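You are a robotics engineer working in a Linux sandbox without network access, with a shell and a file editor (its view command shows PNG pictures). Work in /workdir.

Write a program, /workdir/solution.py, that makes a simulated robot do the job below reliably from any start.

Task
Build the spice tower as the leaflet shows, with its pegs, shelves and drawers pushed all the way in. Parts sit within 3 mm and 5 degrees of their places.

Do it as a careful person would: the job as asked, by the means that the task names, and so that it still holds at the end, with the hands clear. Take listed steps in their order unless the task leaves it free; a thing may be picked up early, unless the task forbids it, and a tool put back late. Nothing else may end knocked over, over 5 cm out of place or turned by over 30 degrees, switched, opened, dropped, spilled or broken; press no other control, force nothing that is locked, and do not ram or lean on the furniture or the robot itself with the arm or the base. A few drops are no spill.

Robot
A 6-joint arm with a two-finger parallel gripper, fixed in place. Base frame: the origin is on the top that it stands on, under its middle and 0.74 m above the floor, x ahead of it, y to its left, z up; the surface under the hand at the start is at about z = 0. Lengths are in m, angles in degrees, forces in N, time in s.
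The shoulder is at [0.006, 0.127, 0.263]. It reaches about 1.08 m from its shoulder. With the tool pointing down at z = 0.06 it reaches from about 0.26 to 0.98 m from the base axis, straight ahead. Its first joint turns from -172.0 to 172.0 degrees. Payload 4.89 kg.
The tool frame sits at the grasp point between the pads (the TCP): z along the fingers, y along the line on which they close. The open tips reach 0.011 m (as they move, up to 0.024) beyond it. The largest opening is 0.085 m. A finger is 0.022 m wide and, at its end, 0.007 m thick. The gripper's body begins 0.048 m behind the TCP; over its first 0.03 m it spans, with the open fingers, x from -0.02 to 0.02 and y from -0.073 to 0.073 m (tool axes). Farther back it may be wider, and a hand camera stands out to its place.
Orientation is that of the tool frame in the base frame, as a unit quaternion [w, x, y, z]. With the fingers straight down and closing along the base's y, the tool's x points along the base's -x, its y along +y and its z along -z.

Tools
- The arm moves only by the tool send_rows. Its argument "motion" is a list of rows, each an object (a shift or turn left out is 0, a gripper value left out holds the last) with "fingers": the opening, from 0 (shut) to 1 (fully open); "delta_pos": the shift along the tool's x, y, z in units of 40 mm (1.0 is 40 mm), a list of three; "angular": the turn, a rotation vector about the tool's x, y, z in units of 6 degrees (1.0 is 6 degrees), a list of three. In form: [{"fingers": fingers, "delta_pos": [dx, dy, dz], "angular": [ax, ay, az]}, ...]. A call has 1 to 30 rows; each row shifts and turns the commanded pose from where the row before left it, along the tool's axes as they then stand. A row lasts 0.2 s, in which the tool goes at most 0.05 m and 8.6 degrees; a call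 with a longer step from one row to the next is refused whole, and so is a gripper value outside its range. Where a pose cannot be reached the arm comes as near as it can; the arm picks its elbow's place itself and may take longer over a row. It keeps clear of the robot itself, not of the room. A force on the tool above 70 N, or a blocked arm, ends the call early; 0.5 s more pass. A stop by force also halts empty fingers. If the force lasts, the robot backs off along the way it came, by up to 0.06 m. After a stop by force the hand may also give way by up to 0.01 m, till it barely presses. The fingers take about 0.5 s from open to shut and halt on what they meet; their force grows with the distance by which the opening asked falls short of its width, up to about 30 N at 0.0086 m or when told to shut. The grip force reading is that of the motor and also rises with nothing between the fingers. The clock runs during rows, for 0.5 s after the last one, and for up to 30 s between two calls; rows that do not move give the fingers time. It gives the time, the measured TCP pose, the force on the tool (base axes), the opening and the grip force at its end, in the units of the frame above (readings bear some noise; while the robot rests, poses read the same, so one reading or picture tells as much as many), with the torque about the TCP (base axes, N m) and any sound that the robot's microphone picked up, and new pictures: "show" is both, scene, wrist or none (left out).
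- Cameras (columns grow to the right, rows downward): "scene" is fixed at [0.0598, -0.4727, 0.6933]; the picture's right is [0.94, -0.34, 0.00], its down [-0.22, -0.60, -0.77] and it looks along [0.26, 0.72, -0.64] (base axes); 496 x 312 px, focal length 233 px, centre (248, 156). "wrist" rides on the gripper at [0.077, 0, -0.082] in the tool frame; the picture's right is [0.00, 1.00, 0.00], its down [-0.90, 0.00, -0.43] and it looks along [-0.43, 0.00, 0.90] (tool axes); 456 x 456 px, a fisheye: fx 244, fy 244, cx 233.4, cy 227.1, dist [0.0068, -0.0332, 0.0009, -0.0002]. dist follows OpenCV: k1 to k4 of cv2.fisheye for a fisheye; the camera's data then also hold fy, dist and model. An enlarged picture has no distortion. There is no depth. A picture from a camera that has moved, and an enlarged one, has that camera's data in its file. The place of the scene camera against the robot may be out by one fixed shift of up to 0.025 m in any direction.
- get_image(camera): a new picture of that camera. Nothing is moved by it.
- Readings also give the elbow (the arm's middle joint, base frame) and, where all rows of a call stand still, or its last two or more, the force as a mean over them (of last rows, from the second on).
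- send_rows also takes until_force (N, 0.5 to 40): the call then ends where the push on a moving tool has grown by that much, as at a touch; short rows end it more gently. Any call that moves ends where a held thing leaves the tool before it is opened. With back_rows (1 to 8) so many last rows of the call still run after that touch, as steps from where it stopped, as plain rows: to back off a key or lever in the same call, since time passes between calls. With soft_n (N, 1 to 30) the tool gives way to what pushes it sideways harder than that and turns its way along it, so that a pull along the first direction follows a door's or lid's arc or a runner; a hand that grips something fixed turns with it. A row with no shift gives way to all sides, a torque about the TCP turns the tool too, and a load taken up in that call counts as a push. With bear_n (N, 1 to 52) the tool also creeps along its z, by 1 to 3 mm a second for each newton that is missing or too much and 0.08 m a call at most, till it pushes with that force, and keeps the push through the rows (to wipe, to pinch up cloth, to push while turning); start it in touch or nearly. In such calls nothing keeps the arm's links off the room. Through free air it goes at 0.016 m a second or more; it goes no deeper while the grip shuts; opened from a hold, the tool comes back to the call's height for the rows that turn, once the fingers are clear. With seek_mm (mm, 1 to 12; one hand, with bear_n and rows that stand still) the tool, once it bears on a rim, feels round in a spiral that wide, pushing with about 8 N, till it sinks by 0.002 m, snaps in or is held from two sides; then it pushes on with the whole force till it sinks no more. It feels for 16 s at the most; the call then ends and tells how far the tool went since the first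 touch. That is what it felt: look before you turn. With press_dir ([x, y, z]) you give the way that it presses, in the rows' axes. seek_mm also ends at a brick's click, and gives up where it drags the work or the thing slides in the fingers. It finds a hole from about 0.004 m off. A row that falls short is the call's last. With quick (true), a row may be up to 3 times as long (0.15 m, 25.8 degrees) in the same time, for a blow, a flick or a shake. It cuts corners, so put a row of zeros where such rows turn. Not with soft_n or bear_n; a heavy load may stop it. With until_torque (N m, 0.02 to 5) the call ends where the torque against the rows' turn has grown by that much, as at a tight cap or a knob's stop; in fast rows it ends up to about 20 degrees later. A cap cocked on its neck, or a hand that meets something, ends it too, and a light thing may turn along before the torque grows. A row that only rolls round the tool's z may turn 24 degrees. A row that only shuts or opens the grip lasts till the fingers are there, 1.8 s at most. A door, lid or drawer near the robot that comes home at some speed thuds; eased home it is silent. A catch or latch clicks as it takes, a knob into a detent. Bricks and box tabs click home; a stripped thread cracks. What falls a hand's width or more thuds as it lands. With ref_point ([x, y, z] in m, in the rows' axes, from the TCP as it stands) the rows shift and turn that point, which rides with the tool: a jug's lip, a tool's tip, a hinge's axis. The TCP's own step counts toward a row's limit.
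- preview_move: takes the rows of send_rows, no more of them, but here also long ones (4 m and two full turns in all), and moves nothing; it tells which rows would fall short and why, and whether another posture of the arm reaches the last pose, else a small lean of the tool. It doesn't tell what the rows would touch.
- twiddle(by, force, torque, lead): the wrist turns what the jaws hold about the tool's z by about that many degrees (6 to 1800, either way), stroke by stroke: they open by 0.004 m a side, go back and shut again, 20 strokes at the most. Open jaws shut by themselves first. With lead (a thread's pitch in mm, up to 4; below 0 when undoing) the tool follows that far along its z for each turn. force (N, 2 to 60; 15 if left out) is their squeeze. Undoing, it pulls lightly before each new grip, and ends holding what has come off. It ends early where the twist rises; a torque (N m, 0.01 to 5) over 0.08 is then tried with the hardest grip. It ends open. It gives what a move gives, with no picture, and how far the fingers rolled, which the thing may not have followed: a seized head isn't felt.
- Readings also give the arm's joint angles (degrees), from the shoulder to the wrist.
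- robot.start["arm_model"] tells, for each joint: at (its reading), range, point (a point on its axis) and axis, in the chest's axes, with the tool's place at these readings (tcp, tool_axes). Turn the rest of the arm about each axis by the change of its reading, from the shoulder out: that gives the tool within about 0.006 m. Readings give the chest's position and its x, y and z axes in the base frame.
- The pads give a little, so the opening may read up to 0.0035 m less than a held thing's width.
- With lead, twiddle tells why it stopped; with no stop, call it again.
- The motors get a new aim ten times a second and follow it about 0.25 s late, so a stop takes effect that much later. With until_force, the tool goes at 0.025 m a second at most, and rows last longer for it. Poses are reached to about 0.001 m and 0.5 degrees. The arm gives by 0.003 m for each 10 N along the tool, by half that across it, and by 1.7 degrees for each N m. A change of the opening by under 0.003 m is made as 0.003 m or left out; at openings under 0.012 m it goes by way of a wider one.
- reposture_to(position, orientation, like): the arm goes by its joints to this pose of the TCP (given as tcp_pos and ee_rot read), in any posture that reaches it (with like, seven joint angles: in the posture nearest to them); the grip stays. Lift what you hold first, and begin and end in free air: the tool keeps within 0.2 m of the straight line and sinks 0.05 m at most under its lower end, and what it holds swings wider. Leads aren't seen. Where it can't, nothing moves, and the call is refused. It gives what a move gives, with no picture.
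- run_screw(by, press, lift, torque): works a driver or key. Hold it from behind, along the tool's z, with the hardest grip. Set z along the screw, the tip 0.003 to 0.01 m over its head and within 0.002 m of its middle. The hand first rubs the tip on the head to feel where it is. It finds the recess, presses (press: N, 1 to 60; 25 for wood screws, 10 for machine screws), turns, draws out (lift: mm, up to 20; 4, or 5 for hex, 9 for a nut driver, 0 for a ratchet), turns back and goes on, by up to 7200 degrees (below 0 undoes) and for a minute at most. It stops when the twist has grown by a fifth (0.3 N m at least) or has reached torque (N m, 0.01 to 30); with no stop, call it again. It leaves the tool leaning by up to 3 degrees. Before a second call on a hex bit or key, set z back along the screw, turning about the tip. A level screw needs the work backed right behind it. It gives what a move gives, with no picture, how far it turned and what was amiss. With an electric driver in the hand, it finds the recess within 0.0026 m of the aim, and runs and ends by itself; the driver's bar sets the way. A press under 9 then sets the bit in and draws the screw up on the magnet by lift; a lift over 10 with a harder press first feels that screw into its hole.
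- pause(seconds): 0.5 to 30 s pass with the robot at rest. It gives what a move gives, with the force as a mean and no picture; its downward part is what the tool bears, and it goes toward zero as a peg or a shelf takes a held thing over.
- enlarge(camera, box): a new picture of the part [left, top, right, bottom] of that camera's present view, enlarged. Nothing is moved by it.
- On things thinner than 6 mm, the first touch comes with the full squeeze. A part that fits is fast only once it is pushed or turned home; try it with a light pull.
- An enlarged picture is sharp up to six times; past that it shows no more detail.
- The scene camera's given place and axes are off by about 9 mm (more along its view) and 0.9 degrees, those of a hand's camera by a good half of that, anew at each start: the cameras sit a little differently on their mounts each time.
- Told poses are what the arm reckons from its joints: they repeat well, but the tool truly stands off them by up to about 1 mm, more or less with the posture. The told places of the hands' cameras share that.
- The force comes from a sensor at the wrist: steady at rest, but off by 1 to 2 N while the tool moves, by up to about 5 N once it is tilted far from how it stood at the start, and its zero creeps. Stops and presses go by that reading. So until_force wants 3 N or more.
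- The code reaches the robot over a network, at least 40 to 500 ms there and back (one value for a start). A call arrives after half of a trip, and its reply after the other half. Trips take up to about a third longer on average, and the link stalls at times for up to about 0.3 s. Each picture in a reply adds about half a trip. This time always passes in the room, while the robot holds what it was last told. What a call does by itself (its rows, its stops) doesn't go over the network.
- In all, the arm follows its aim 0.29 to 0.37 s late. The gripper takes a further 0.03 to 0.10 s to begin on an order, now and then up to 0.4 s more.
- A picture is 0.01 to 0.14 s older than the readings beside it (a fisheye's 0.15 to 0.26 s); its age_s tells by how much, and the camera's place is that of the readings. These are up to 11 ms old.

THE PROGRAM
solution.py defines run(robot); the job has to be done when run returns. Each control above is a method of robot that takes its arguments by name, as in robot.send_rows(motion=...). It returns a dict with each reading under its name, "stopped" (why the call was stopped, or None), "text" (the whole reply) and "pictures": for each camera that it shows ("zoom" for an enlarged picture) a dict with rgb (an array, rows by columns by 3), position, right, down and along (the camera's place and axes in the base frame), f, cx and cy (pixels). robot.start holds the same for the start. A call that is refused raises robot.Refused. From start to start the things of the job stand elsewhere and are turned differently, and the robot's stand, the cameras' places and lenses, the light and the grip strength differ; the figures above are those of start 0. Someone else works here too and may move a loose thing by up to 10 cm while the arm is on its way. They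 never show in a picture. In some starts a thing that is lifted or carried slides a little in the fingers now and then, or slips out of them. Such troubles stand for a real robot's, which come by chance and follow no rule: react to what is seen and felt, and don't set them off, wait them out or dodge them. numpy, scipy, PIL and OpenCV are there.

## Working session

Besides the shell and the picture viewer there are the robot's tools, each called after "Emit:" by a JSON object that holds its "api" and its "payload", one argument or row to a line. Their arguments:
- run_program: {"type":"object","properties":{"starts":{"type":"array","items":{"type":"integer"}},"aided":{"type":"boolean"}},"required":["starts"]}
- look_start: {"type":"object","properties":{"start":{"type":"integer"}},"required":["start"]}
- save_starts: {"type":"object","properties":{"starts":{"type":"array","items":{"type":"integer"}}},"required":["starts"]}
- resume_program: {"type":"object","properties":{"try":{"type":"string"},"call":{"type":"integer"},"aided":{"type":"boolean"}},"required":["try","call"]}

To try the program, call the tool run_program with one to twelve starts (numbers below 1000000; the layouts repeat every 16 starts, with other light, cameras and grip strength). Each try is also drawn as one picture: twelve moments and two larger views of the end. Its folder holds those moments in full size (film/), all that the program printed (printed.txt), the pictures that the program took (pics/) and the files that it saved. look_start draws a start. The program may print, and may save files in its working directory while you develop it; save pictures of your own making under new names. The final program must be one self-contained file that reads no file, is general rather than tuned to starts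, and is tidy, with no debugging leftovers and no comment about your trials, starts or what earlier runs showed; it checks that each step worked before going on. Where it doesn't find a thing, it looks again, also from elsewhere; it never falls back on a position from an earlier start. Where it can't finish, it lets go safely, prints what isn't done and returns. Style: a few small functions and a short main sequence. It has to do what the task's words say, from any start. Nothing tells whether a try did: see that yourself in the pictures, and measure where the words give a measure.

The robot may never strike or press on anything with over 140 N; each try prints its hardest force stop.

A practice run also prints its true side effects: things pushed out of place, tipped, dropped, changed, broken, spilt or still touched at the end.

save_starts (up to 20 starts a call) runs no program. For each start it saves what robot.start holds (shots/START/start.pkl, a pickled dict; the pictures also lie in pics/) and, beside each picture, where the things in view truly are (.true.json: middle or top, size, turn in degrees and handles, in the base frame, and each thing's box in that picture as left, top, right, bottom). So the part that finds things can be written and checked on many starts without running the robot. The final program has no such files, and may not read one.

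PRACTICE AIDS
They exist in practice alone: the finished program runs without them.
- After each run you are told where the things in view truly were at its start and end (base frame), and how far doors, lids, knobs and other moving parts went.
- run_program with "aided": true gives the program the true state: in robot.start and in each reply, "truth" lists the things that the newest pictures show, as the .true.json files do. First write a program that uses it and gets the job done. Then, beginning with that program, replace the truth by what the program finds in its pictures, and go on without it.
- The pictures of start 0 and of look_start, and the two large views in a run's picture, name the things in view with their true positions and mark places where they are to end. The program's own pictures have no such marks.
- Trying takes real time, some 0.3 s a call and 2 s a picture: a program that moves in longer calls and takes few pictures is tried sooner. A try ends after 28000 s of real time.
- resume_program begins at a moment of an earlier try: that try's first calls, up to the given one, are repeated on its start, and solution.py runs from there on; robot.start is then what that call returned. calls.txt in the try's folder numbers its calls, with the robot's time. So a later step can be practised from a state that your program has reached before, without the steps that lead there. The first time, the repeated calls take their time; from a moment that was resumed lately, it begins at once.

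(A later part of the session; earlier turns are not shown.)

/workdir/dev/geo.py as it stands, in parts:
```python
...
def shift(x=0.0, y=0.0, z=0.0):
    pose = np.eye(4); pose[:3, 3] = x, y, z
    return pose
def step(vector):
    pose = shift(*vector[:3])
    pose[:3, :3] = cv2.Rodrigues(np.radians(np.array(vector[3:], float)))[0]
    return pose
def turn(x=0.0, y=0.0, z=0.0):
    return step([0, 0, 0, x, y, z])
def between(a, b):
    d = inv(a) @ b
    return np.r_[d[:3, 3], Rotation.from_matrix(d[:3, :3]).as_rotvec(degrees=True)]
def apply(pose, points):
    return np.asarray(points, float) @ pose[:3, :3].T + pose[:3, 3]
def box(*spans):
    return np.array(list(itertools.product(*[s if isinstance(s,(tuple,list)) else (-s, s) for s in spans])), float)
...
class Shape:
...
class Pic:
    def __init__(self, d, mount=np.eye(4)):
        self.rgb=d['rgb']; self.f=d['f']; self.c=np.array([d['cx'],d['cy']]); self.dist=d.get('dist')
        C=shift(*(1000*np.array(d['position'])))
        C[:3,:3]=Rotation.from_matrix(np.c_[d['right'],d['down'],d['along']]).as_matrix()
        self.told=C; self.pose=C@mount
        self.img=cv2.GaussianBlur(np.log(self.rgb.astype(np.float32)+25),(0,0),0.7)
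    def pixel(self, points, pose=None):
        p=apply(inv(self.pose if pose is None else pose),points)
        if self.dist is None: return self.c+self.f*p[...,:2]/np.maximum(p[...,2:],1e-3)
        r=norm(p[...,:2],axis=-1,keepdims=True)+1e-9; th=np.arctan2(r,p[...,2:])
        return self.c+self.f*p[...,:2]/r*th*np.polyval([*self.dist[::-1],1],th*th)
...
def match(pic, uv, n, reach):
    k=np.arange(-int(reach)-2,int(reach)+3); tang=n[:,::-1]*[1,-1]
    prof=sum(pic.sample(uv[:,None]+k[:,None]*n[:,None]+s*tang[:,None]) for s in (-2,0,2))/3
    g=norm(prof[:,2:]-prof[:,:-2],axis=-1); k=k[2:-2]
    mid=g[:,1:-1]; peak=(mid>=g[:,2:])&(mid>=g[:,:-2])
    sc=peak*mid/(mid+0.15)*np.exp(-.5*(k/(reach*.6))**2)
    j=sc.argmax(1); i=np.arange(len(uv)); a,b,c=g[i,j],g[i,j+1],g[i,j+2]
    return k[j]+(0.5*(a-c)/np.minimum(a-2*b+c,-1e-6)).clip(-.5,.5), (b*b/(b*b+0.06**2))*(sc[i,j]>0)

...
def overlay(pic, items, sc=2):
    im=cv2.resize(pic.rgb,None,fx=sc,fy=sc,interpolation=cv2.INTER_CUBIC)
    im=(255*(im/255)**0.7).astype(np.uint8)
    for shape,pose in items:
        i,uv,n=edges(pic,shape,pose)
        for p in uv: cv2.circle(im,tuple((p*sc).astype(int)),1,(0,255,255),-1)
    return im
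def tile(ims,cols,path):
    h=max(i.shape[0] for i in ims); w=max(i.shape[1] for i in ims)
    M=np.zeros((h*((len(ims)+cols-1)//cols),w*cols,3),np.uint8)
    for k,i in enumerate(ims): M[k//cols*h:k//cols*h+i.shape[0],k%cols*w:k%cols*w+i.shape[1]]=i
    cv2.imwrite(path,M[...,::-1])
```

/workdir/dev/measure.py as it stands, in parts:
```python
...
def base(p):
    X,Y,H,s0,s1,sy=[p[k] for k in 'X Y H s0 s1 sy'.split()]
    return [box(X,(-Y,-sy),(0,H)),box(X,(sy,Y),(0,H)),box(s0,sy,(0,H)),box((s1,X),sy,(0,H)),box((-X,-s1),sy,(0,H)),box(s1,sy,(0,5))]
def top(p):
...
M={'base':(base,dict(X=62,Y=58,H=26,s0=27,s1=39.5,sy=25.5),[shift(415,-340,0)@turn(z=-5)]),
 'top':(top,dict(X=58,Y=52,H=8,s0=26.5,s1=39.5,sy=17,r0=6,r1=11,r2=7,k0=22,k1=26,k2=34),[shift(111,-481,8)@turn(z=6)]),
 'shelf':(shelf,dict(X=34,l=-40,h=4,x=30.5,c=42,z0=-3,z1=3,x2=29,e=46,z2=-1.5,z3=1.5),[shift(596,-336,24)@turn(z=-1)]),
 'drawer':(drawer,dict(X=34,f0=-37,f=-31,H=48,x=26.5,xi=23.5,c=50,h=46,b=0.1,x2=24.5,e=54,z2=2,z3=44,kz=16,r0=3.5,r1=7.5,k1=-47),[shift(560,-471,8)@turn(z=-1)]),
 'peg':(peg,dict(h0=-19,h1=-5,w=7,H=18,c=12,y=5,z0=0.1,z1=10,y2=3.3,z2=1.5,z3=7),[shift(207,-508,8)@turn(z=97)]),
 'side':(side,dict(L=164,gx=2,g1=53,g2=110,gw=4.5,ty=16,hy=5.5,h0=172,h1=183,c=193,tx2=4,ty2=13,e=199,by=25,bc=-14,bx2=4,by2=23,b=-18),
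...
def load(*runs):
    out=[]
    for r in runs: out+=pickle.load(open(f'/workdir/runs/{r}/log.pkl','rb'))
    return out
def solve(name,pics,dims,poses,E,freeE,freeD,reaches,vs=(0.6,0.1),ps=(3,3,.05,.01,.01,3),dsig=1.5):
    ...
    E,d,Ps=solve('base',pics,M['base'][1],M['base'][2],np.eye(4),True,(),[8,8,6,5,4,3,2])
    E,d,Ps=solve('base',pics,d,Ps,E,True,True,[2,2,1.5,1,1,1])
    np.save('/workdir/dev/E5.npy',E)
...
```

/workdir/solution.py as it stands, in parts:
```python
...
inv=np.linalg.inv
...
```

View /workdir/view/a.png

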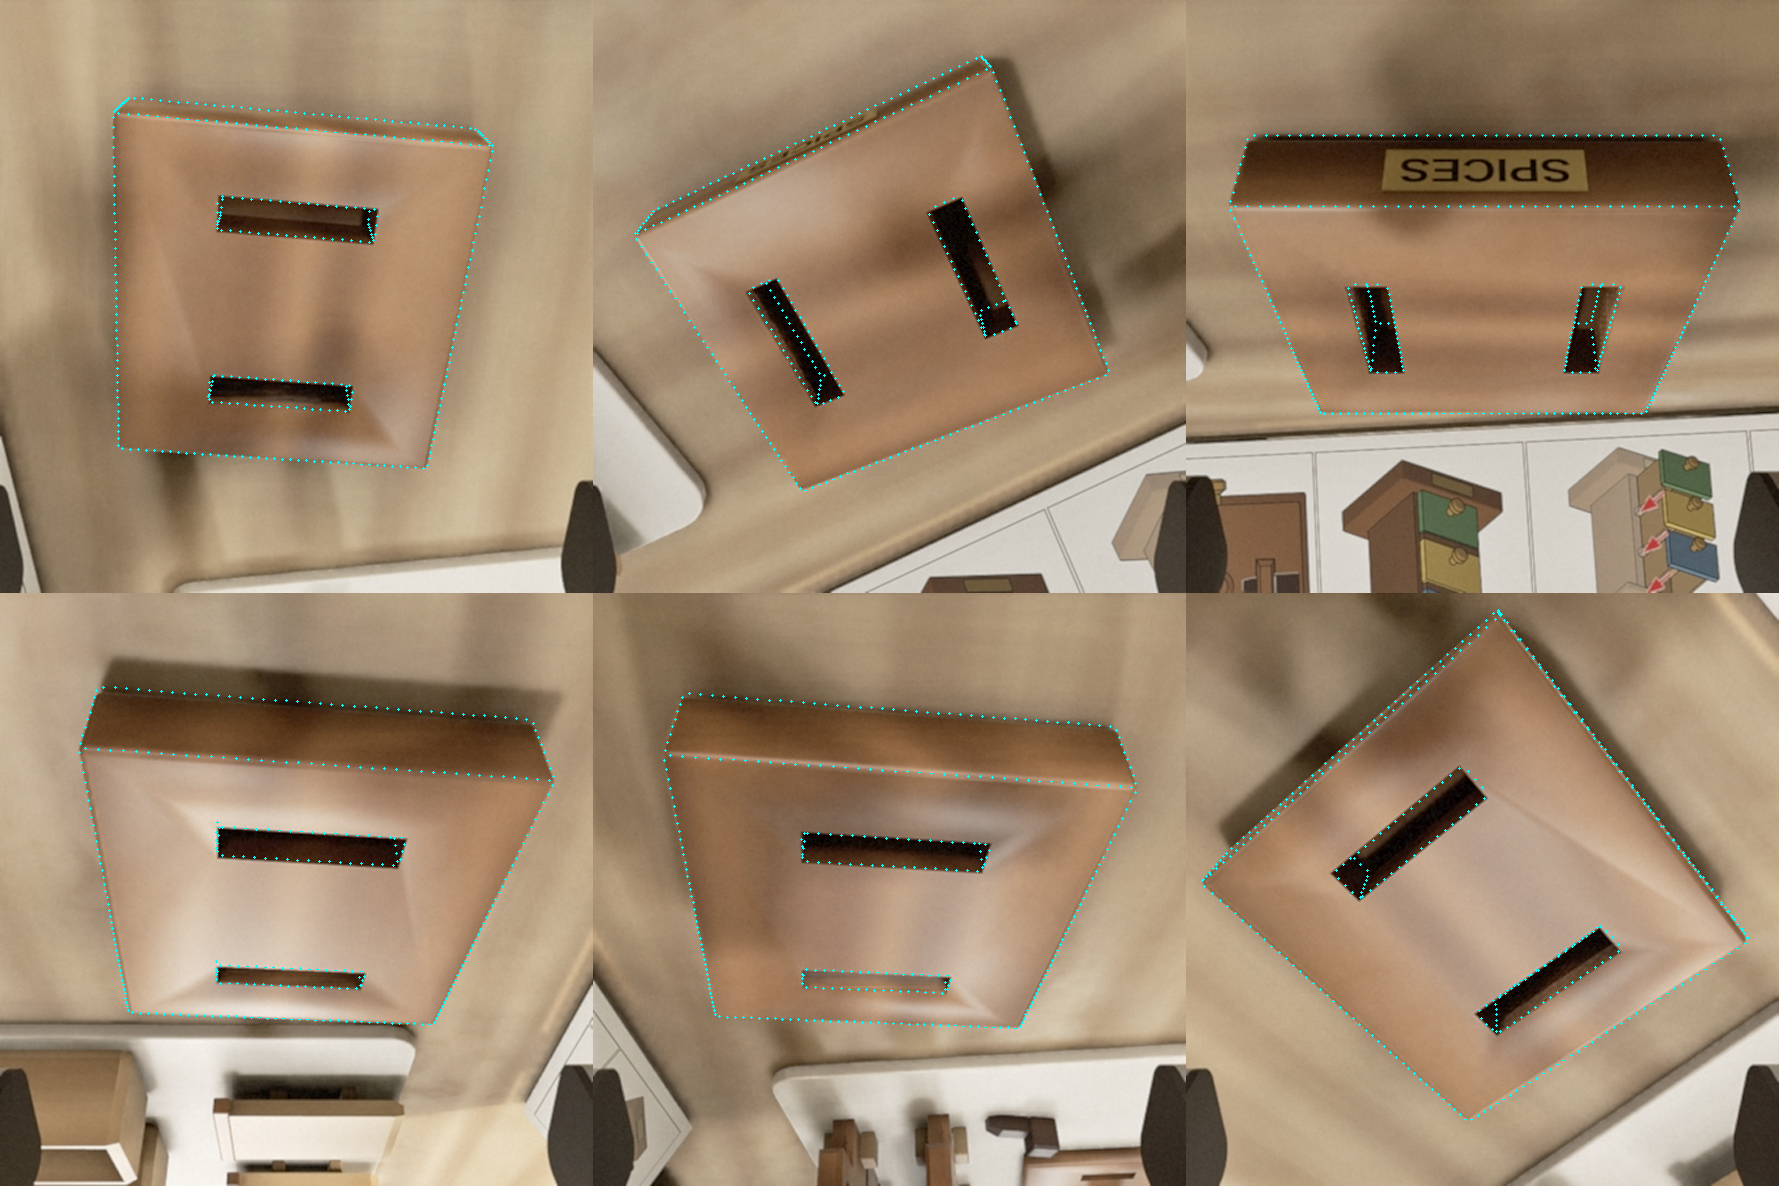

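```bash
cd /workdir; python3 - <<'E'
s=open('dev/geo.py').read()
s=s.replace("cv2.GaussianBlur(np.log(self.rgb.astype(np.float32)+25),(0,0),0.7)","cv2.GaussianBlur(self.rgb.astype(np.float32),(0,0),0.7)")
s=s.replace("    sc=peak*mid/(mid+0.15)*","    rel=mid/(prof[:,2:-2].mean(-1)+25)\n    sc=peak*rel/(rel+0.15)*")
s=s.replace("(b*b/(b*b+0.06**2))*","(rel[i,j]**2/(rel[i,j]**2+0.06**2))*")
open('dev/geo.py','w').write(s)
s=open('dev/measure.py').read()
s=s.replace("box(X,(-Y,-sy),(0,H)),box(X,(sy,Y),(0,H)),box(s0,sy,(0,H)),box((s1,X),sy,(0,H)),box((-X,-s1),sy,(0,H)),box(s1,sy,(0,5))","box(X,(-Y,-sy),(.7,H)),box(X,(sy,Y),(.7,H)),box(s0,sy,(.7,H)),box((s1,X),sy,(.7,H)),box((-X,-s1),sy,(.7,H)),box(s1,sy,(.7,5))")
s=s.replace("E,d,Ps=solve('base',pics,d,Ps,E,True,True,","E,d,Ps=solve('base',pics,d,Ps,E,True,'X Y s0 s1 sy'.split(),")
open('dev/measure.py','w').write(s)
E
python3 dev/measure.py; cat > dev/meas2.py <<'E'
from measure import *
L=load('006_start5'); E=np.load('/workdir/dev/E5.npy'); ims=[]
for name in sys.argv[1:]:
    pics=[Pic(e['pic']) for e in L if e['tag'].startswith(name)]
    _,d,Ps=solve(name,pics,M[name][1],M[name][2],E,False,(),[3,3,2],ps=(1,1,1,.5,.5,1) if name=='side' else (1,1,.05,.01,.01,1))
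    _,d,Ps=solve(name,pics,d,Ps,E,False,True,[3,3,2,2,1.5,1,1,.7,.7],ps=(.3,.3,.3,.5,.5,.5) if name=='side' else (.3,.3,.05,.01,.01,1),dsig=3)
    S=Shape(M[name][0](d),spacing=1 if name=='peg' else 2); ims+=[overlay(p,[(S,P) for P in Ps],1.1) for p in (pics if name=='side' else pics[:4])]
tile(ims,4,'/workdir/view/a.png')
E
cd dev; python3 meas2.py top shelf drawer peg
```

```text
base median res 0.306 E [-0.36 -5.93  1.61 -0.41  0.44  0.29]
X=62.00(0.0) Y=58.00(0.0) H=26.00(0.0) s0=27.00(0.0) s1=39.50(0.0) sy=25.50(0.0)
[array([-0.7 ,  0.84, -0.  , -0.  ,  0.  , -0.28])]
views [0.12 0.2  0.2  0.02 0.01 0.01]
base median res 0.189 E [-0.49 -5.62  1.76 -0.34  0.47  0.35]
X=61.88(0.3) Y=58.07(0.3) H=26.00(0.0) s0=27.25(0.1) s1=38.88(0.2) sy=25.68(0.1)
[array([-0.01,  0.02, -0.  , -0.  ,  0.  , -0.04])]
views [0.17 0.22 0.33 0.02 0.01 0.01]
top median res 0.354 E [-0.49 -5.62  1.76 -0.34  0.47  0.35]
X=58.00(0.0) Y=52.00(0.0) H=8.00(0.0) s0=26.50(0.0) s1=39.50(0.0) sy=17.00(0.0) r0=6.00(0.0) r1=11.00(0.0) r2=7.00(0.0) k0=22.00(0.0) k1=26.00(0.0) k2=34.00(0.0)
[array([-0.36,  0.89,  0.02, -0.  ,  0.  ,  0.5 ])]
views [0.08 0.16 0.14 0.03 0.01 0.  ]
top median res 0.153 E [-0.49 -5.62  1.76 -0.34  0.47  0.35]
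X=58.44(0.1) Y=52.10(0.1) H=8.70(0.2) s0=27.04(0.1) s1=39.81(0.1) sy=16.63(0.1) r0=6.02(0.3) r1=11.19(0.1) r2=7.14(0.2) k0=22.00(3.0) k1=24.00(0.4) k2=33.73(0.3)
[array([-0.05,  0.12,  0.  , -0.  ,  0.  ,  0.03])]
views [0.03 0.24 0.55 0.03 0.01 0.01]
shelf median res 0.417 E [-0.49 -5.62  1.76 -0.34  0.47  0.35]
X=34.00(0.0) l=-40.00(0.0) h=4.00(0.0) x=30.50(0.0) c=42.00(0.0) z0=-3.00(0.0) z1=3.00(0.0) x2=29.00(0.0) e=46.00(0.0) z2=-1.50(0.0) z3=1.50(0.0)
[array([-0.06,  0.95,  0.01,  0.  ,  0.  , -0.24])]
views [0.13 0.24 0.16 0.03 0.01 0.  ]
shelf median res 0.045 E [-0.49 -5.62  1.76 -0.34  0.47  0.35]
X=34.05(0.2) l=-38.33(0.1) h=3.77(0.1) x=30.77(0.1) c=42.01(0.8) z0=-4.16(0.2) z1=4.00(0.2) x2=28.79(0.5) e=46.88(0.2) z2=2.26(0.3) z3=2.33(0.7)
[array([ 0.04, -0.29,  0.  ,  0.  ,  0.  , -0.02])]
views [0.16 0.2  0.2  0.02 0.01 0.01]
drawer median res 0.436 E [-0.49 -5.62  1.76 -0.34  0.47  0.35]
X=34.00(0.0) f0=-37.00(0.0) f=-31.00(0.0) H=48.00(0.0) x=26.50(0.0) xi=23.50(0.0) c=50.00(0.0) h=46.00(0.0) b=0.10(0.0) x2=24.50(0.0) e=54.00(0.0) z2=2.00(0.0) z3=44.00(0.0) kz=16.00(0.0) r0=3.50(0.0) r1=7.50(0.0) k1=-47.00(0.0)
[array([-0.08,  1.1 , -0.04, -0.  , -0.  , -0.11])]
views [0.21 0.42 0.21 0.05 0.02 0.01]
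drawer median res 0.079 E [-0.49 -5.62  1.76 -0.34  0.47  0.35]
X=33.74(0.1) f0=-37.40(0.2) f=-29.99(0.2) H=47.15(0.2) x=26.32(0.1) xi=23.14(0.0) c=47.94(0.2) h=44.48(0.2) b=-0.18(0.3) x2=24.26(0.1) e=53.11(0.2) z2=2.02(0.4) z3=42.51(0.2) kz=16.24(0.2) r0=4.05(0.2) r1=8.02(0.1) k1=-48.68(0.2)
[array([-0.08,  0.34, -0.  ,  0.  ,  0.  , -0.11])]
views [0.25 0.2  0.19 0.02 0.02 0.01]
peg median res 0.241 E [-0.49 -5.62  1.76 -0.34  0.47  0.35]
h0=-19.00(0.0) h1=-5.00(0.0) w=7.00(0.0) H=18.00(0.0) c=12.00(0.0) y=5.00(0.0) z0=0.10(0.0) z1=10.00(0.0) y2=3.30(0.0) z2=1.50(0.0) z3=7.00(0.0)
[array([ 0.74,  0.19, -0.01,  0.  ,  0.  , -0.07])]
views [0.17 0.2  0.06 0.02 0.02 0.  ]
peg median res 0.074 E [-0.49 -5.62  1.76 -0.34  0.47  0.35]
h0=-19.08(0.2) h1=-3.72(0.2) w=6.42(0.1) H=17.10(0.2) c=11.94(0.7) y=5.08(0.1) z0=-0.61(0.3) z1=8.51(0.2) y2=3.45(0.2) z2=0.10(0.6) z3=6.19(0.4)
[array([-0.01,  0.04,  0.  , -0.  ,  0.  ,  0.36])]
views [0.19 0.11 0.07 0.01 0.01 0.  ]
```

View /workdir/view/a.png

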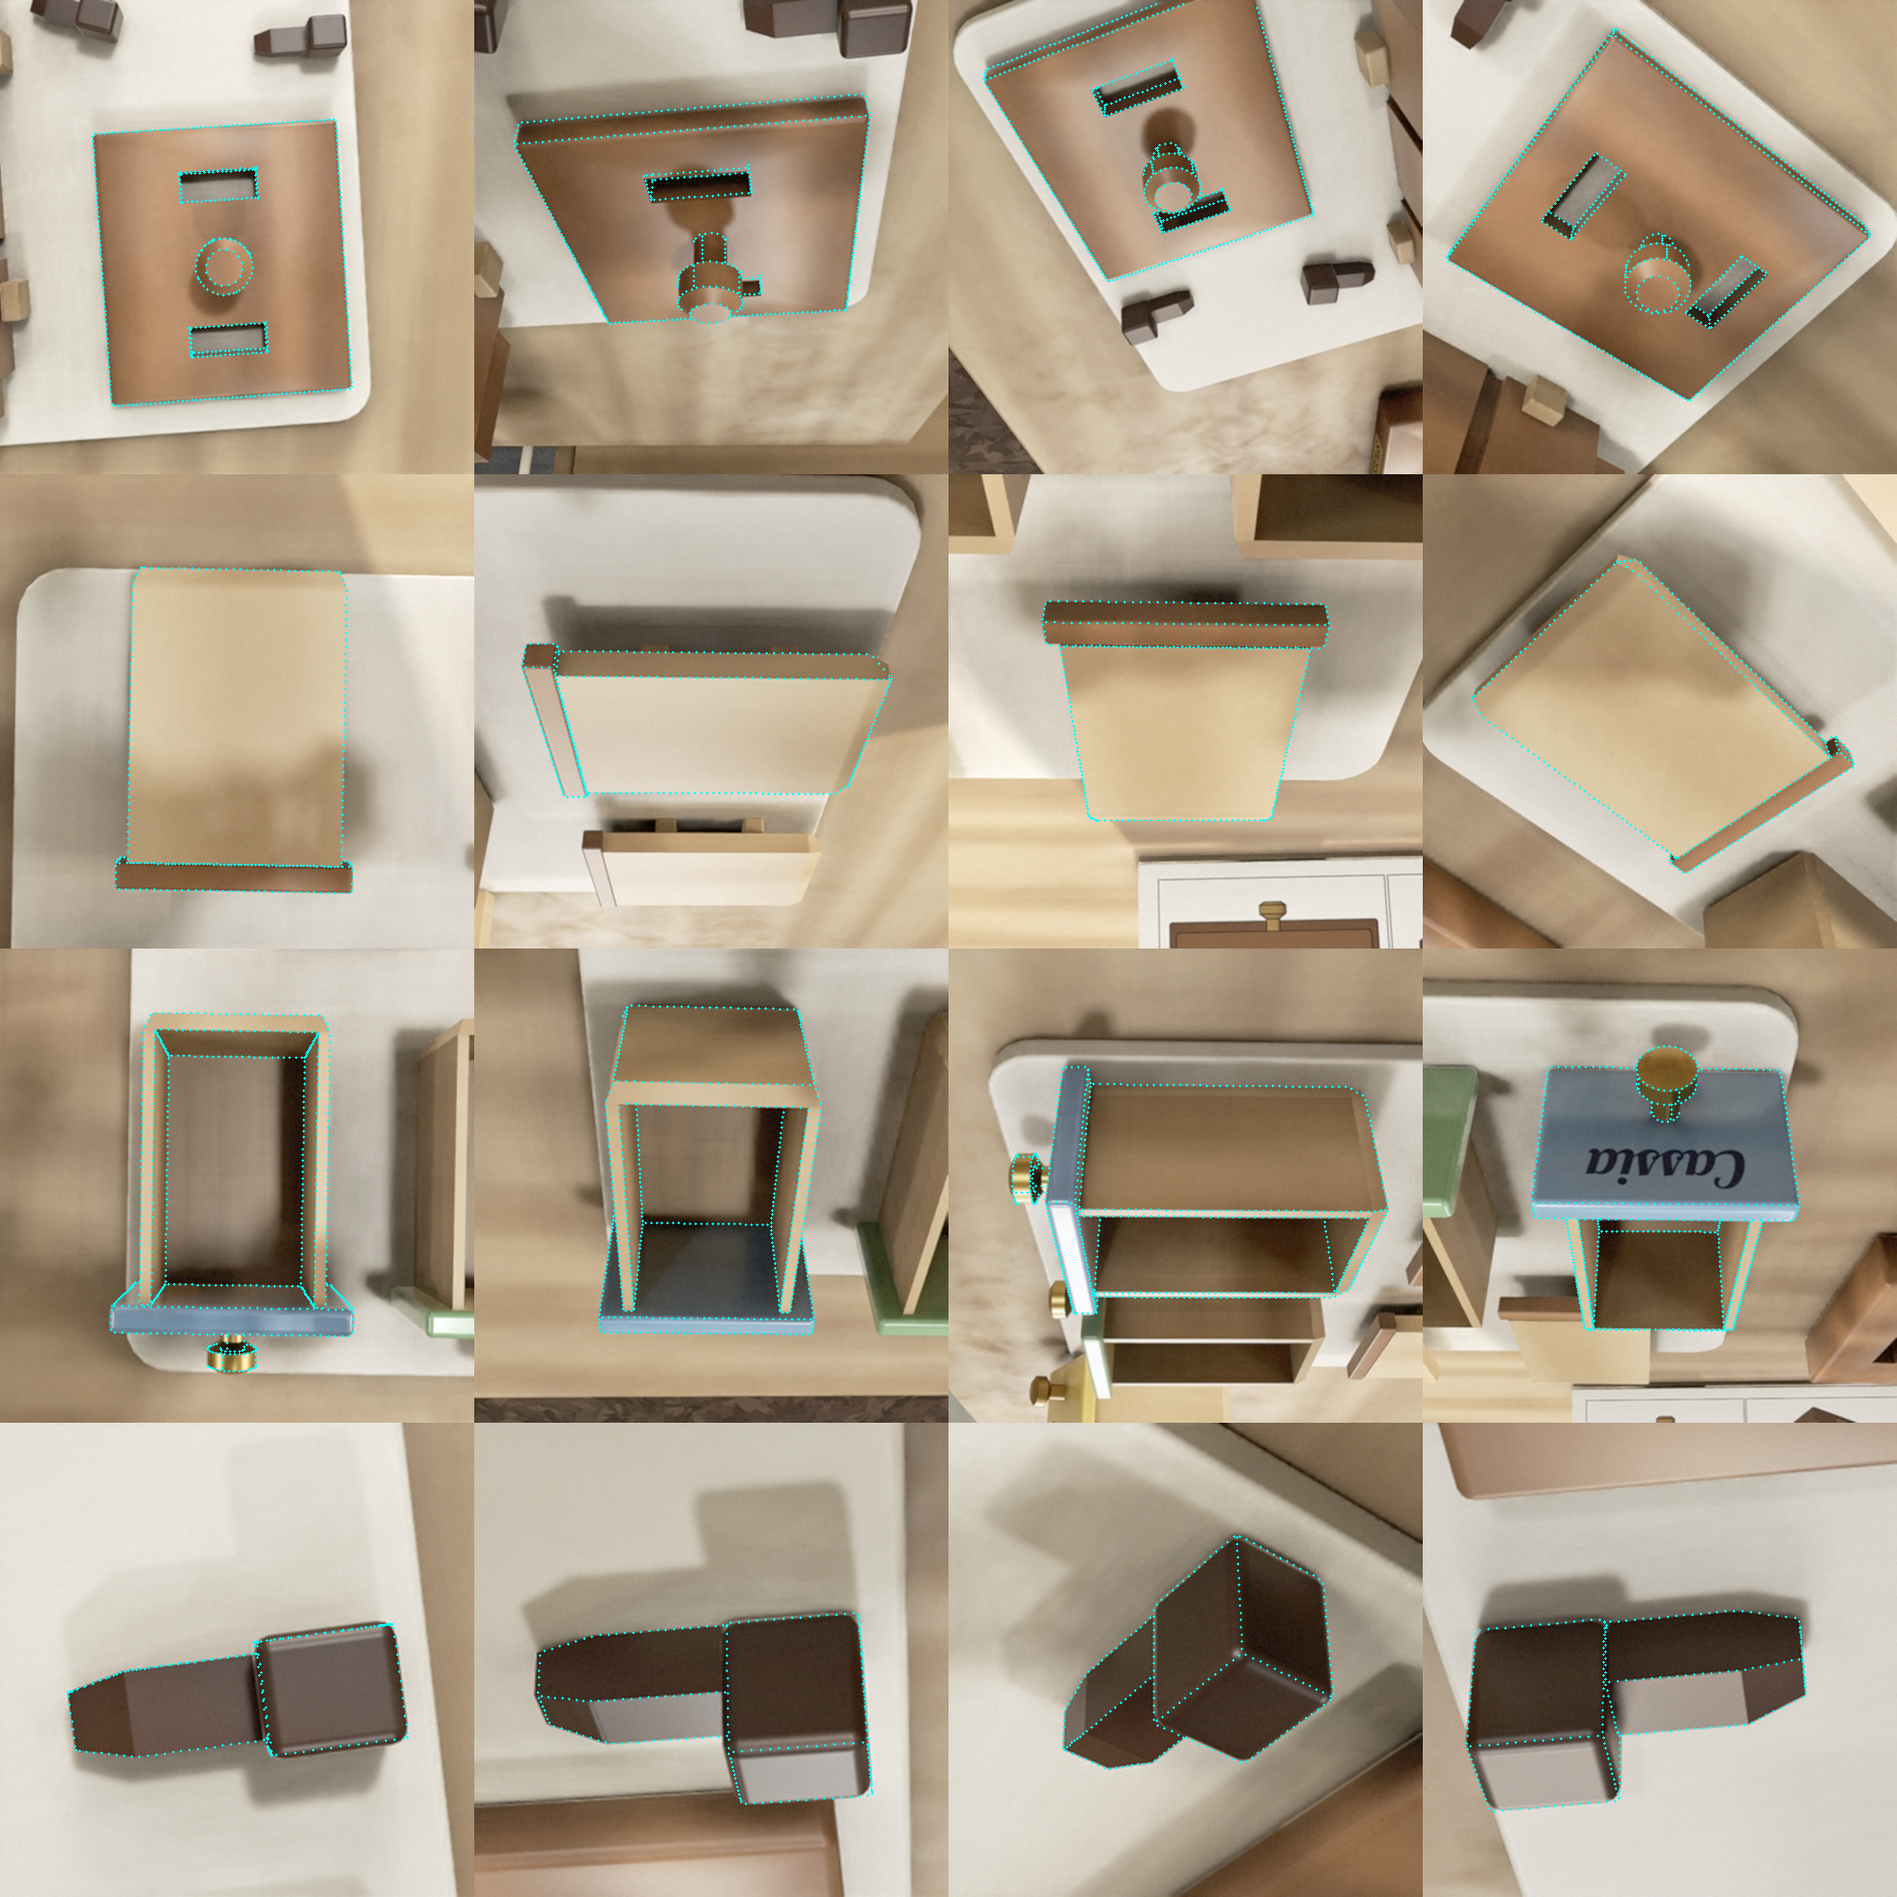

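```bash
cd /workdir/dev; python3 meas2.py side
```

```text
side median res 0.242 E [-0.49 -5.62  1.76 -0.34  0.47  0.35]
L=164.00(0.0) gx=2.00(0.0) g1=53.00(0.0) g2=110.00(0.0) gw=4.50(0.0) ty=16.00(0.0) hy=5.50(0.0) h0=172.00(0.0) h1=183.00(0.0) c=193.00(0.0) tx2=4.00(0.0) ty2=13.00(0.0) e=199.00(0.0) by=25.00(0.0) bc=-14.00(0.0) bx2=4.00(0.0) by2=23.00(0.0) b=-18.00(0.0)
[array([ 0.32, -0.82, -0.1 ,  0.03, -0.47,  0.06]), array([ 0.21, -0.66, -0.19,  0.08, -0.49,  0.02])]
views [0.17 0.21 0.19 0.02 0.02 0.01]
side median res 0.118 E [-0.49 -5.62  1.76 -0.34  0.47  0.35]
L=164.38(0.2) gx=1.84(0.1) g1=53.67(0.1) g2=111.83(0.2) gw=4.55(0.1) ty=16.12(0.1) hy=5.40(0.2) h0=174.01(0.3) h1=184.41(0.3) c=195.72(0.2) tx2=3.82(0.1) ty2=12.03(0.2) e=200.77(0.2) by=25.13(0.2) bc=-14.82(0.1) bx2=4.19(0.1) by2=23.22(0.3) b=-17.26(0.1)
[array([ 0.02, -0.01, -0.39, -0.05, -0.02,  0.01]), array([ 0.08, -0.11, -0.32, -0.04, -0.03,  0.02])]
views [0.38 0.23 0.14 0.03 0.04 0.02]
```

View /workdir/view/a.png

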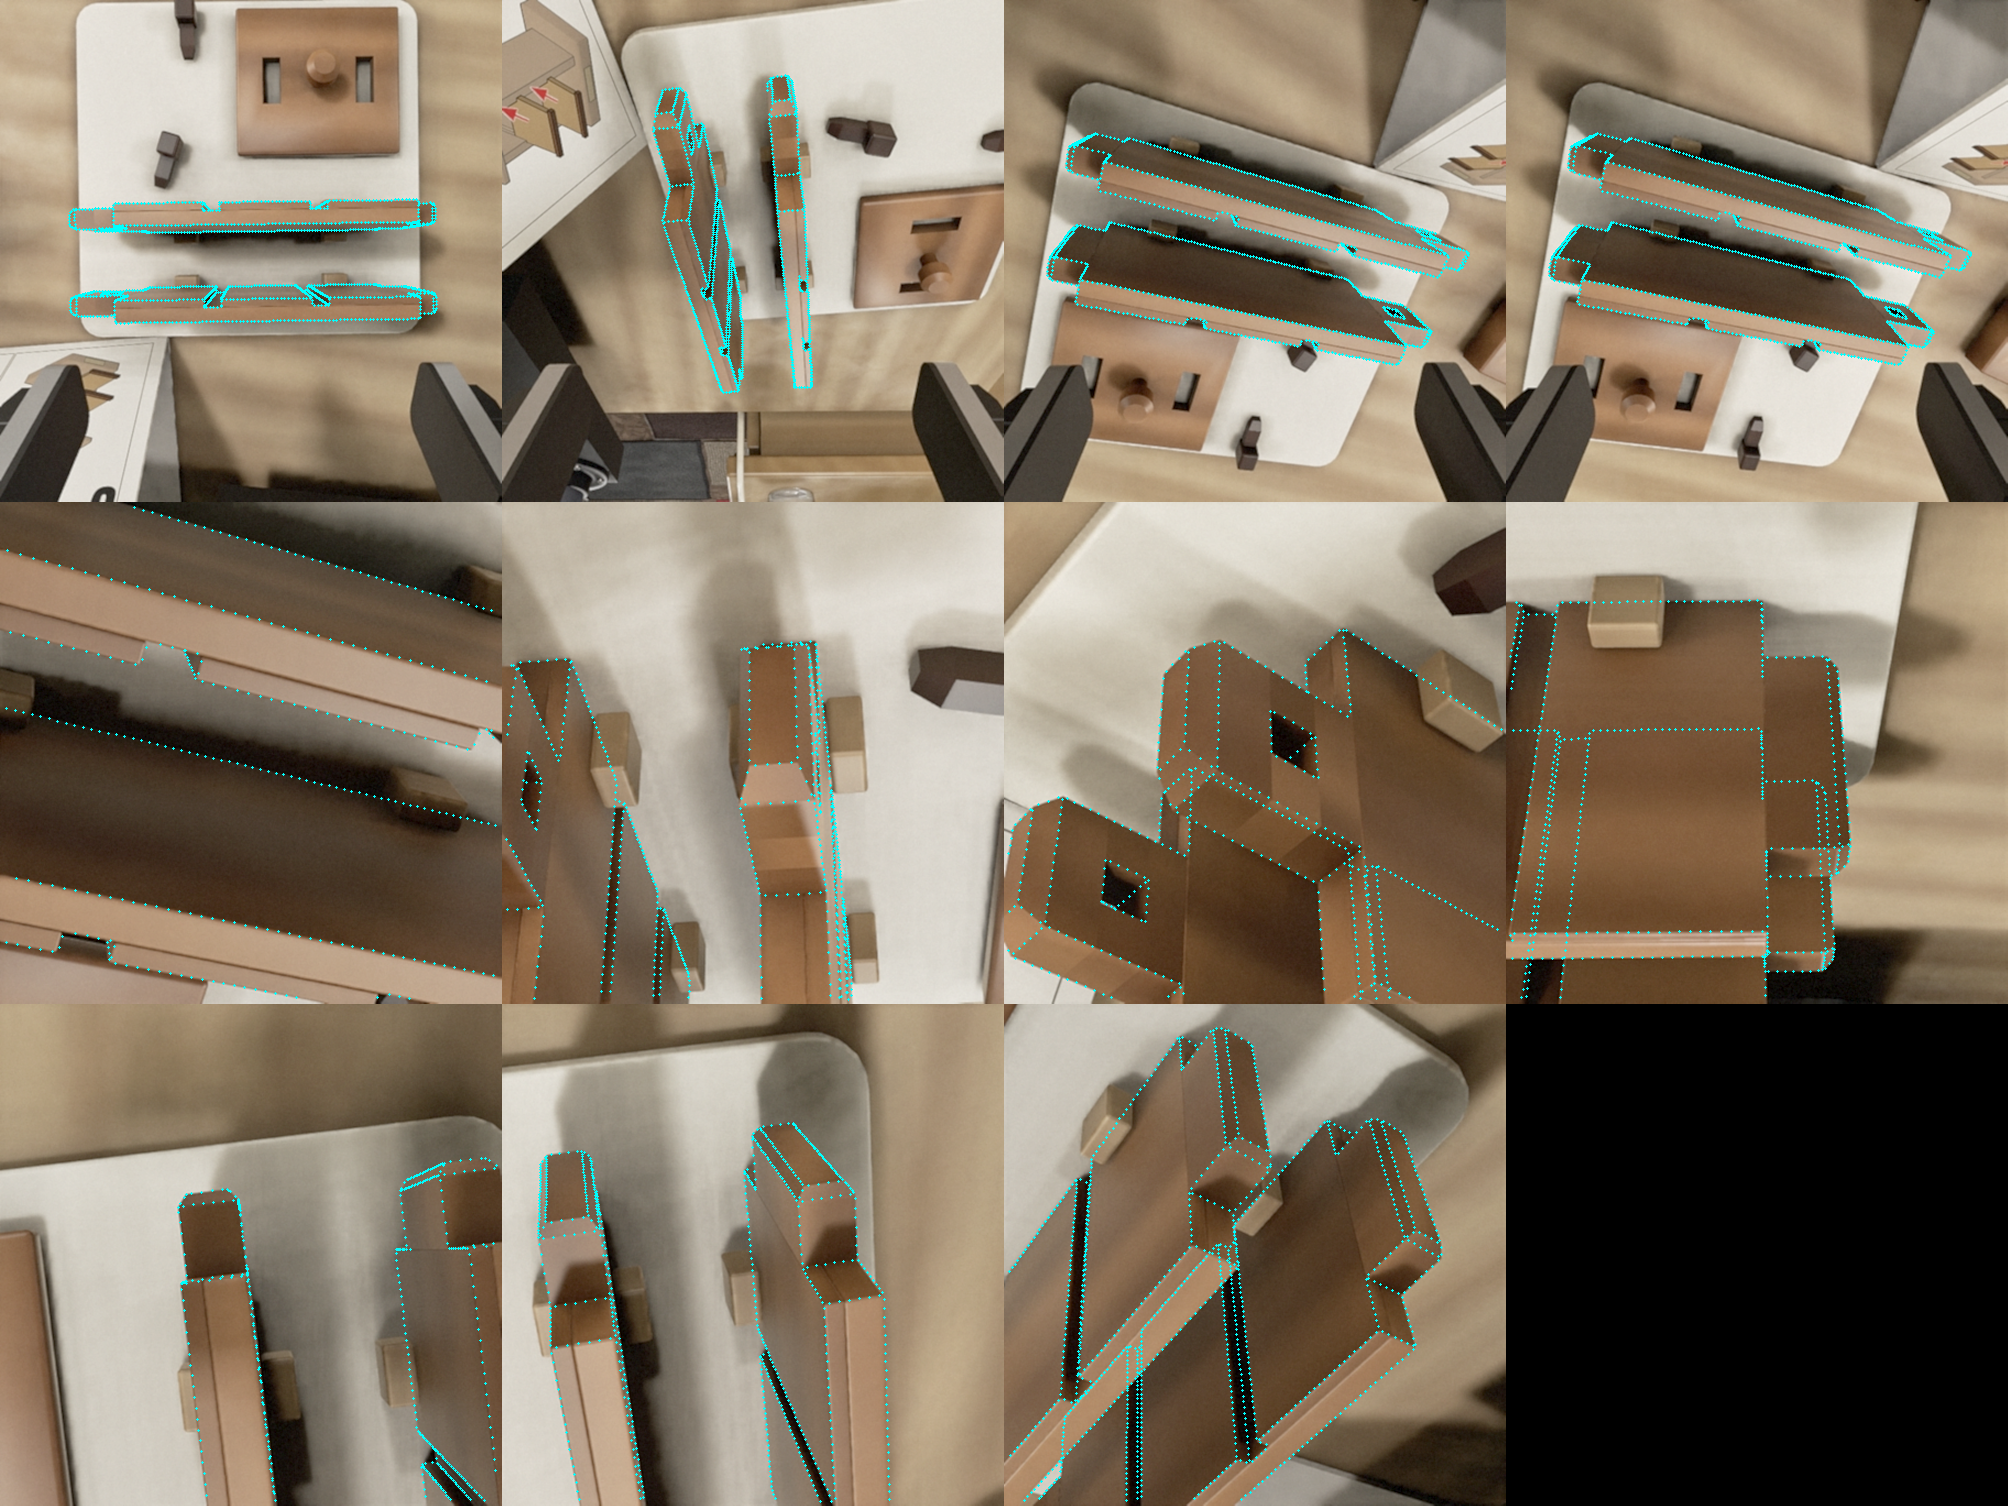

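```bash
cd /workdir
cat > dev/arm0.py <<'E'
import pickle, time
DOWN=turn(y=180)
B=np.array([60,0,263.]); UP,FORE,OFF,LINK,TOOL=425,392,134,100,242
LIM=np.array([[-170,170],[-95,112],[2,164],[-66,273],[-170,170],[-175,175]])
def ik(T):
    z=T[:3,2]; W=T[:3,3]-TOOL*z-B
    rho=np.hypot(*W[:2]); q1=np.arctan2(W[1],W[0])-np.arcsin(OFF/rho)
    er=np.array([np.cos(q1),np.sin(q1),0]); et=np.array([-er[1],er[0],0])
    n=np.cross(z,et); n/=norm(n)
    P=W-LINK*n; r,h=P@er,P[2]
    c=(r*r+h*h-UP**2-FORE**2)/(2*UP*FORE)
    if c>1: return None
    q3=np.arccos(c); q2=np.arctan2(r,h)-np.arctan2(FORE*np.sin(q3),UP+FORE*c)
    q4=q2+q3-np.arctan2(-n[2],n@er)
    q6=np.arctan2(T[:3,0]@np.cross(n,z),-T[:3,0]@n)
    return np.degrees([q1,q2,q3,q4,np.arccos(z@et),q6])
def fk(q):
    return shift(*B)@turn(z=q[0])@turn(y=q[1])@shift(z=UP)@turn(y=q[2])@shift(z=FORE)@turn(y=-q[3])@shift(LINK,OFF,0)@turn(x=90-q[4])@DOWN@shift(z=TOOL)@turn(z=q[5])
def pose_of(r):
    T=shift(*(1000*np.array(r['tcp_pos']))); T[:3,:3]=Rotation.from_quat(r['ee_rot'],scalar_first=True).as_matrix(); return T
def ext(w): return 11+13*(np.sqrt(57**2-(w/2-5)**2)-42.9)/14.1
class Arm:
    def __init__(s,robot):
        s.robot=robot; s.r=robot.start; s.log=[]; s.aim=s.T
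    @property
    def T(s): return pose_of(s.r)
    @property
    def F(s): return np.array(s.r['contact_force'])
    def rows(s,poses):
        return [{'delta_pos':list(d[:3]/40),'angular':list(d[3:]/6)} for d in (between(a,b) for a,b in zip([s.aim]+poses,poses))]
    def follow(s,poses,**kw):
        for i in range(0,len(poses),30):
            s.r=s.robot.send_rows(motion=s.rows(poses[i:i+30]),**kw); s.aim=poses[i:i+30][-1]
            if s.r['stopped']: print('  stopped:',s.r['stopped']); s.aim=s.T; break
        return s.r
    def line(s,G,v=25,w=5,**kw):
        d=between(s.aim,G); n=int(max(1,np.ceil(norm(d[:3])/v),np.ceil(norm(d[3:])/w)))
        return s.follow([s.aim@step(d*k/n) for k in range(1,n+1)],**kw)
    def joint(s,G,**kw):
        qa,qb=ik(s.aim),ik(G)
        if qb is None or (qb<LIM[:,0]).any() or (qb>LIM[:,1]).any(): raise Exception(f'unreach {qb}')
        for n in range(1,200):
            P=[fk(qa+(qb-qa)*k/n) for k in range(1,n+1)]
            R=s.rows(P)
            if max(norm(r['delta_pos']) for r in R)<0.9 and max(norm(r['angular']) for r in R)<1.3: break
        return s.follow(P,**kw)
    def via(s,G,h=330):
        s.line(shift(z=max(0,h-s.aim[2,3]))@s.aim); s.joint(shift(z=max(0,h-G[2,3]))@G); s.line(G)
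    def grip(s,w,n=1):
        s.r=s.robot.send_rows(motion=[{'fingers':min(1,w/85)}]*n)
    def wait(s,n=2): s.r=s.robot.send_rows(motion=[{'delta_pos':[0,0,0]}]*n)
    def rep(s,tag):
        r=s.r; print(tag,'t',r['time'],'p',s.T[:3,3],'F',r['contact_force'],'M',r['ft_torque'],'w',r['grip_width'],r['grasp_force'],'err',between(s.aim,s.T).round(1),{k:r[k] for k in r if k not in KNOWN})
    def snap(s,tag,box=None,cam='wrist'):
        r=s.robot.get_image(camera=cam) if box is None else s.robot.enlarge(camera=cam,box=box)
        p=r['pictures'][cam if box is None else 'zoom']
        s.log.append(dict(tag=tag,pic=p,T=s.T,truth=r.get('truth'),w=s.r['grip_width'])); s.truth=r.get('truth'); return p
    def show(s,*names):
        for t in s.truth or []:
            if any(n in t['name'] for n in names): print('   ',t['name'],t['centre'],t['yaw'],t['tilt'],t['foot_top_z'])
    def scene(s,tag,p,size):
        pic=Pic(s.robot.start['pictures']['scene']); u,v=pic.pixel(np.array(p,float)); h=pic.f*size/2/(apply(inv(pic.pose),p)[2])
        return s.snap(tag,[int(max(0,u-h*1.5)),int(max(0,v-h)),int(min(496,u+h*1.5)),int(min(312,v+h))],'scene')
    def save(s): pickle.dump(s.log,open('log.pkl','wb'))
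KNOWN={'stopped','text','time','tcp_pos','ee_rot','contact_force','ft_torque','grip_width','grasp_force','joint angles','elbow','chest position','chest axes','pictures','truth','arm_model',"joints allow a turn about the tool's z of",'mean force'}
def cbox(half_angle,du=0,dv=0):
    h=244*half_angle; return [int(233+du-h),int(227+dv-h),int(233+du+h),int(227+dv+h)]
E
cat > dev/e1.py <<'E'
def run(robot):
    a=Arm(robot)
    a.via(shift(430,-480,150)@turn(z=-90)@DOWN,250)
    for w in (85,55,12,0):
        a.grip(w); a.line(shift(430,-480,30)@turn(z=-90)@DOWN); a.wait(); a.rep('above')
        a.line(shift(z=-25)@a.aim,v=1,until_force=4); a.rep(f'touch {w} ext {ext(w):.1f}'); a.wait(); a.rep('rest')
        if w==0: print(a.r['text'])
        a.line(shift(z=30)@a.aim); a.rep('up')
    Bs=shift(414.3,-339.2,0)@turn(z=-5.3)
    a.grip(57); G=Bs@shift(z=26-10+ext(55))@turn(z=-90)@DOWN
    a.line(shift(z=60)@a.aim); a.line(shift(z=20)@G); a.snap('pre'); a.line(G,v=2,until_force=5); a.rep('in slots'); a.snap('in',cbox(.45,0,40))
    a.grip(0); a.rep('gripped'); a.line(shift(z=30)@a.aim,v=10); a.wait(3); a.rep('lifted'); a.snap('l'); a.show('base')
    B2=shift(410,-440,0)@turn(z=-85); G2=B2@inv(Bs)@G
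    a.joint(shift(z=30)@G2); a.line(shift(z=2)@G2); a.line(shift(z=-2)@G2,v=1,until_force=8); a.rep('down'); a.grip(57); a.rep('open'); a.line(shift(z=60)@a.aim); a.snap('l'); a.show('base')
    # show the hand
    a.grip(85)
    H=shift(520,-400,270)@turn(z=0)@turn(y=70)@DOWN
    a.via(H,270); a.scene('hand',apply(a.T,[0,0,-70]),260); a.grip(12); a.scene('hand',apply(a.T,[0,0,-70]),260); a.scene('hand',apply(a.T,[0,0,-20]),120)
    a.joint(H@turn(z=90)); a.scene('hand',apply(a.T,[0,0,-70]),260)
    a.save()
E
cat dev/geo.py dev/arm0.py dev/e1.py > solution.py; python3 -c "
exec(open('solution.py').read())
H=shift(520,-400,270)@turn(z=0)@turn(y=70)@DOWN
print(ik(H),ik(H@turn(z=90)),H)"
```

```text
[-39.89  56.2   42.07  33.64 127.06 -15.96] [-39.89  56.2   42.07  33.64 127.06  74.04] [[  -0.34    0.     -0.94  520.  ]
 [   0.      1.      0.   -400.  ]
 [   0.94    0.     -0.34  270.  ]
 [   0.      0.      0.      1.  ]]
```

Emit:
{"api": "run_program", "payload": {
  "starts": [5],
  "aided": true
}}

```text
start 5: the program ran to its end; ended at 78 s after 53 calls; force stops 0; side effects: none; picture: runs/007_start5/film.png
truly, at the start (base frame, m): spice tower base middle [0.415, -0.34, 0.013], turned -5.0 degrees; grooved side middle [0.143, -0.324, 0.051], turned 96.0 degrees; locking peg middle [0.213, -0.413, 0.017], turned -101.0 degrees; sliding shelf middle [0.596, -0.336, 0.024], turned -1.0 degrees; grooved side middle [0.149, -0.376, 0.051], turned 96.0 degrees; locking peg middle [0.207, -0.508, 0.017], turned -83.0 degrees; sliding shelf middle [0.706, -0.338, 0.024], turned -1.0 degrees; tower top middle [0.111, -0.481, 0.027], turned 6.0 degrees; green spice drawer middle [0.648, -0.473, 0.032], turned -1.0 degrees; yellow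 spice drawer middle [0.777, -0.505, 0.031], turned -25.0 degrees; blue spice drawer middle [0.56, -0.471, 0.032], turned -1.0 degrees; spice tower leaflet middle [0.404, -0.126, 0.133], turned 2.0 degrees; tower drawer board middle [0.65, -0.41, 0.01], turned -1.0 degrees
truly, at the end (base frame, m): spice tower base middle [0.409, -0.44, 0.013], turned -85.0 degrees; grooved side middle [0.143, -0.324, 0.051], turned 96.0 degrees; locking peg middle [0.213, -0.413, 0.017], turned -101.0 degrees; sliding shelf middle [0.596, -0.336, 0.024], turned -1.0 degrees; grooved side middle [0.149, -0.376, 0.051], turned 96.0 degrees; locking peg middle [0.207, -0.508, 0.017], turned -83.0 degrees; sliding shelf middle [0.706, -0.338, 0.024], turned -1.0 degrees; tower top middle [0.111, -0.481, 0.027], turned 6.0 degrees; green spice drawer middle [0.648, -0.473, 0.032], turned -1.0 degrees; yellow spice drawer middle [0.777, -0.505, 0.031], turned -25.0 degrees; blue spice drawer middle [0.56, -0.471, 0.032], turned -1.0 degrees; tower drawer board middle [0.65, -0.41, 0.01], turned -1.0 degrees; spice tower leaflet middle [0.404, -0.126, 0.133], turned 2.0 degrees
y as much as was asked; the commanded pose now lies on the row's line, as far along as the tool got
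touch 0 ext 23.8 t 39.3 p [ 429.8 -479.8   24.1] F [0.0, 0.1, 1.3] M [0.03, 0.02, 0.02] w 0.0 23.3 err [-0. -0.  0. -0. -0. -0.] {'stopped in row 8': "the force on the tool changed by as much as was asked; the commanded pose now lies on the row's line, as far along as the tool got"}
rest t 40.4 p [ 429.8 -479.8   24.1] F [0.0, 0.2, 1.2] M [0.01, 0.02, 0.02] w 0.0 23.4 err [-0. -0.  0. -0. -0. -0.] {}
time: 40.4
tcp_pos: [0.4298, -0.4798, 0.0241]
ee_rot: [0.003, 0.707, 0.707, 0.002]
contact_force: [0.0, 0.2, 1.2]
mean force: [0.11, 0.06, 0.93]
ft_torque: [0.01, 0.02, 0.02]
grip_width: 0.0
grasp_force: 23.4
joint angles: [-65.3, 39.6, 0.0, 106.5, 146.3, 89.7, 24.7]
elbow: [0.1791, -0.243, 0.5908]
joints allow a turn about the tool's z of: [150.0, -200.0]
chest position: [0.0003, -0.0, 0.263]
chest axes: [[1.0, 0.0, 0.0], [0.0, 1.0, 0.0], [0.0, 0.0, 1.0]]
up t 41.5 p [ 430.  -479.9   53.9] F [-0.2, -0.3, 0.1] M [0.05, -0.03, -0.01] w 0.0 23.3 err [-0.1  0.2  0.2 -0.  -0.  -0. ] {}
  stopped: stopped in row 11: the force on the tool changed by as much as was asked; the commanded pose now lies on the row's line, as far along as the tool got
in slots t 49.2 p [ 414.5 -339.5   39.6] F [0.2, 0.4, 1.2] M [-0.02, 0.01, -0.01] w 0.0569 0.0 err [ 0. -0. -0. -0.  0.  0.] {'stopped in row 11': "the force on the tool changed by as much as was asked; the commanded pose now lies on the row's line, as far along as the tool got"}
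gripped t 51.1 p [ 414.3 -339.4   40. ] F [-0.3, -0.1, 0.4] M [0.04, -0.16, -0.01] w 0.0535 32.9 err [ 0.1 -0.2 -0.4 -0.1 -0.1  0.2] {}
lifted t 53.7 p [ 414.1 -339.1   69.2] F [-0.4, 0.0, -2.3] M [0.0, -0.04, -0.02] w 0.0535 32.6 err [ 0.4 -0.4  0.4 -0.   0.   0. ] {}
    spice tower base [0.414, -0.339, 0.042] -5.0 0 [0.029, 0.055]
  stopped: stopped in row 3: the force on the tool changed by as much as was asked; the commanded pose now lies on the row's line, as far along as the tool got
down t 59.1 p [ 409.7 -439.9   39.7] F [0.1, 0.1, -1.9] M [-0.01, 0.04, 0.01] w 0.0535 33.0 err [-0. -0.  0. -0. -0. -0.] {'stopped in row 3': "the force on the tool changed by as much as was asked; the commanded pose now lies on the row's line, as far along as the tool got"}
open t 60.5 p [ 409.8 -439.9   39.7] F [0.1, 0.1, 0.6] M [-0.01, 0.01, 0.0] w 0.0571 0.1 err [ 0.1  0.  -0.   0.  -0.   0.5] {}
    spice tower base [0.409, -0.44, 0.013] -85.0 0 [0.0, 0.026]
```

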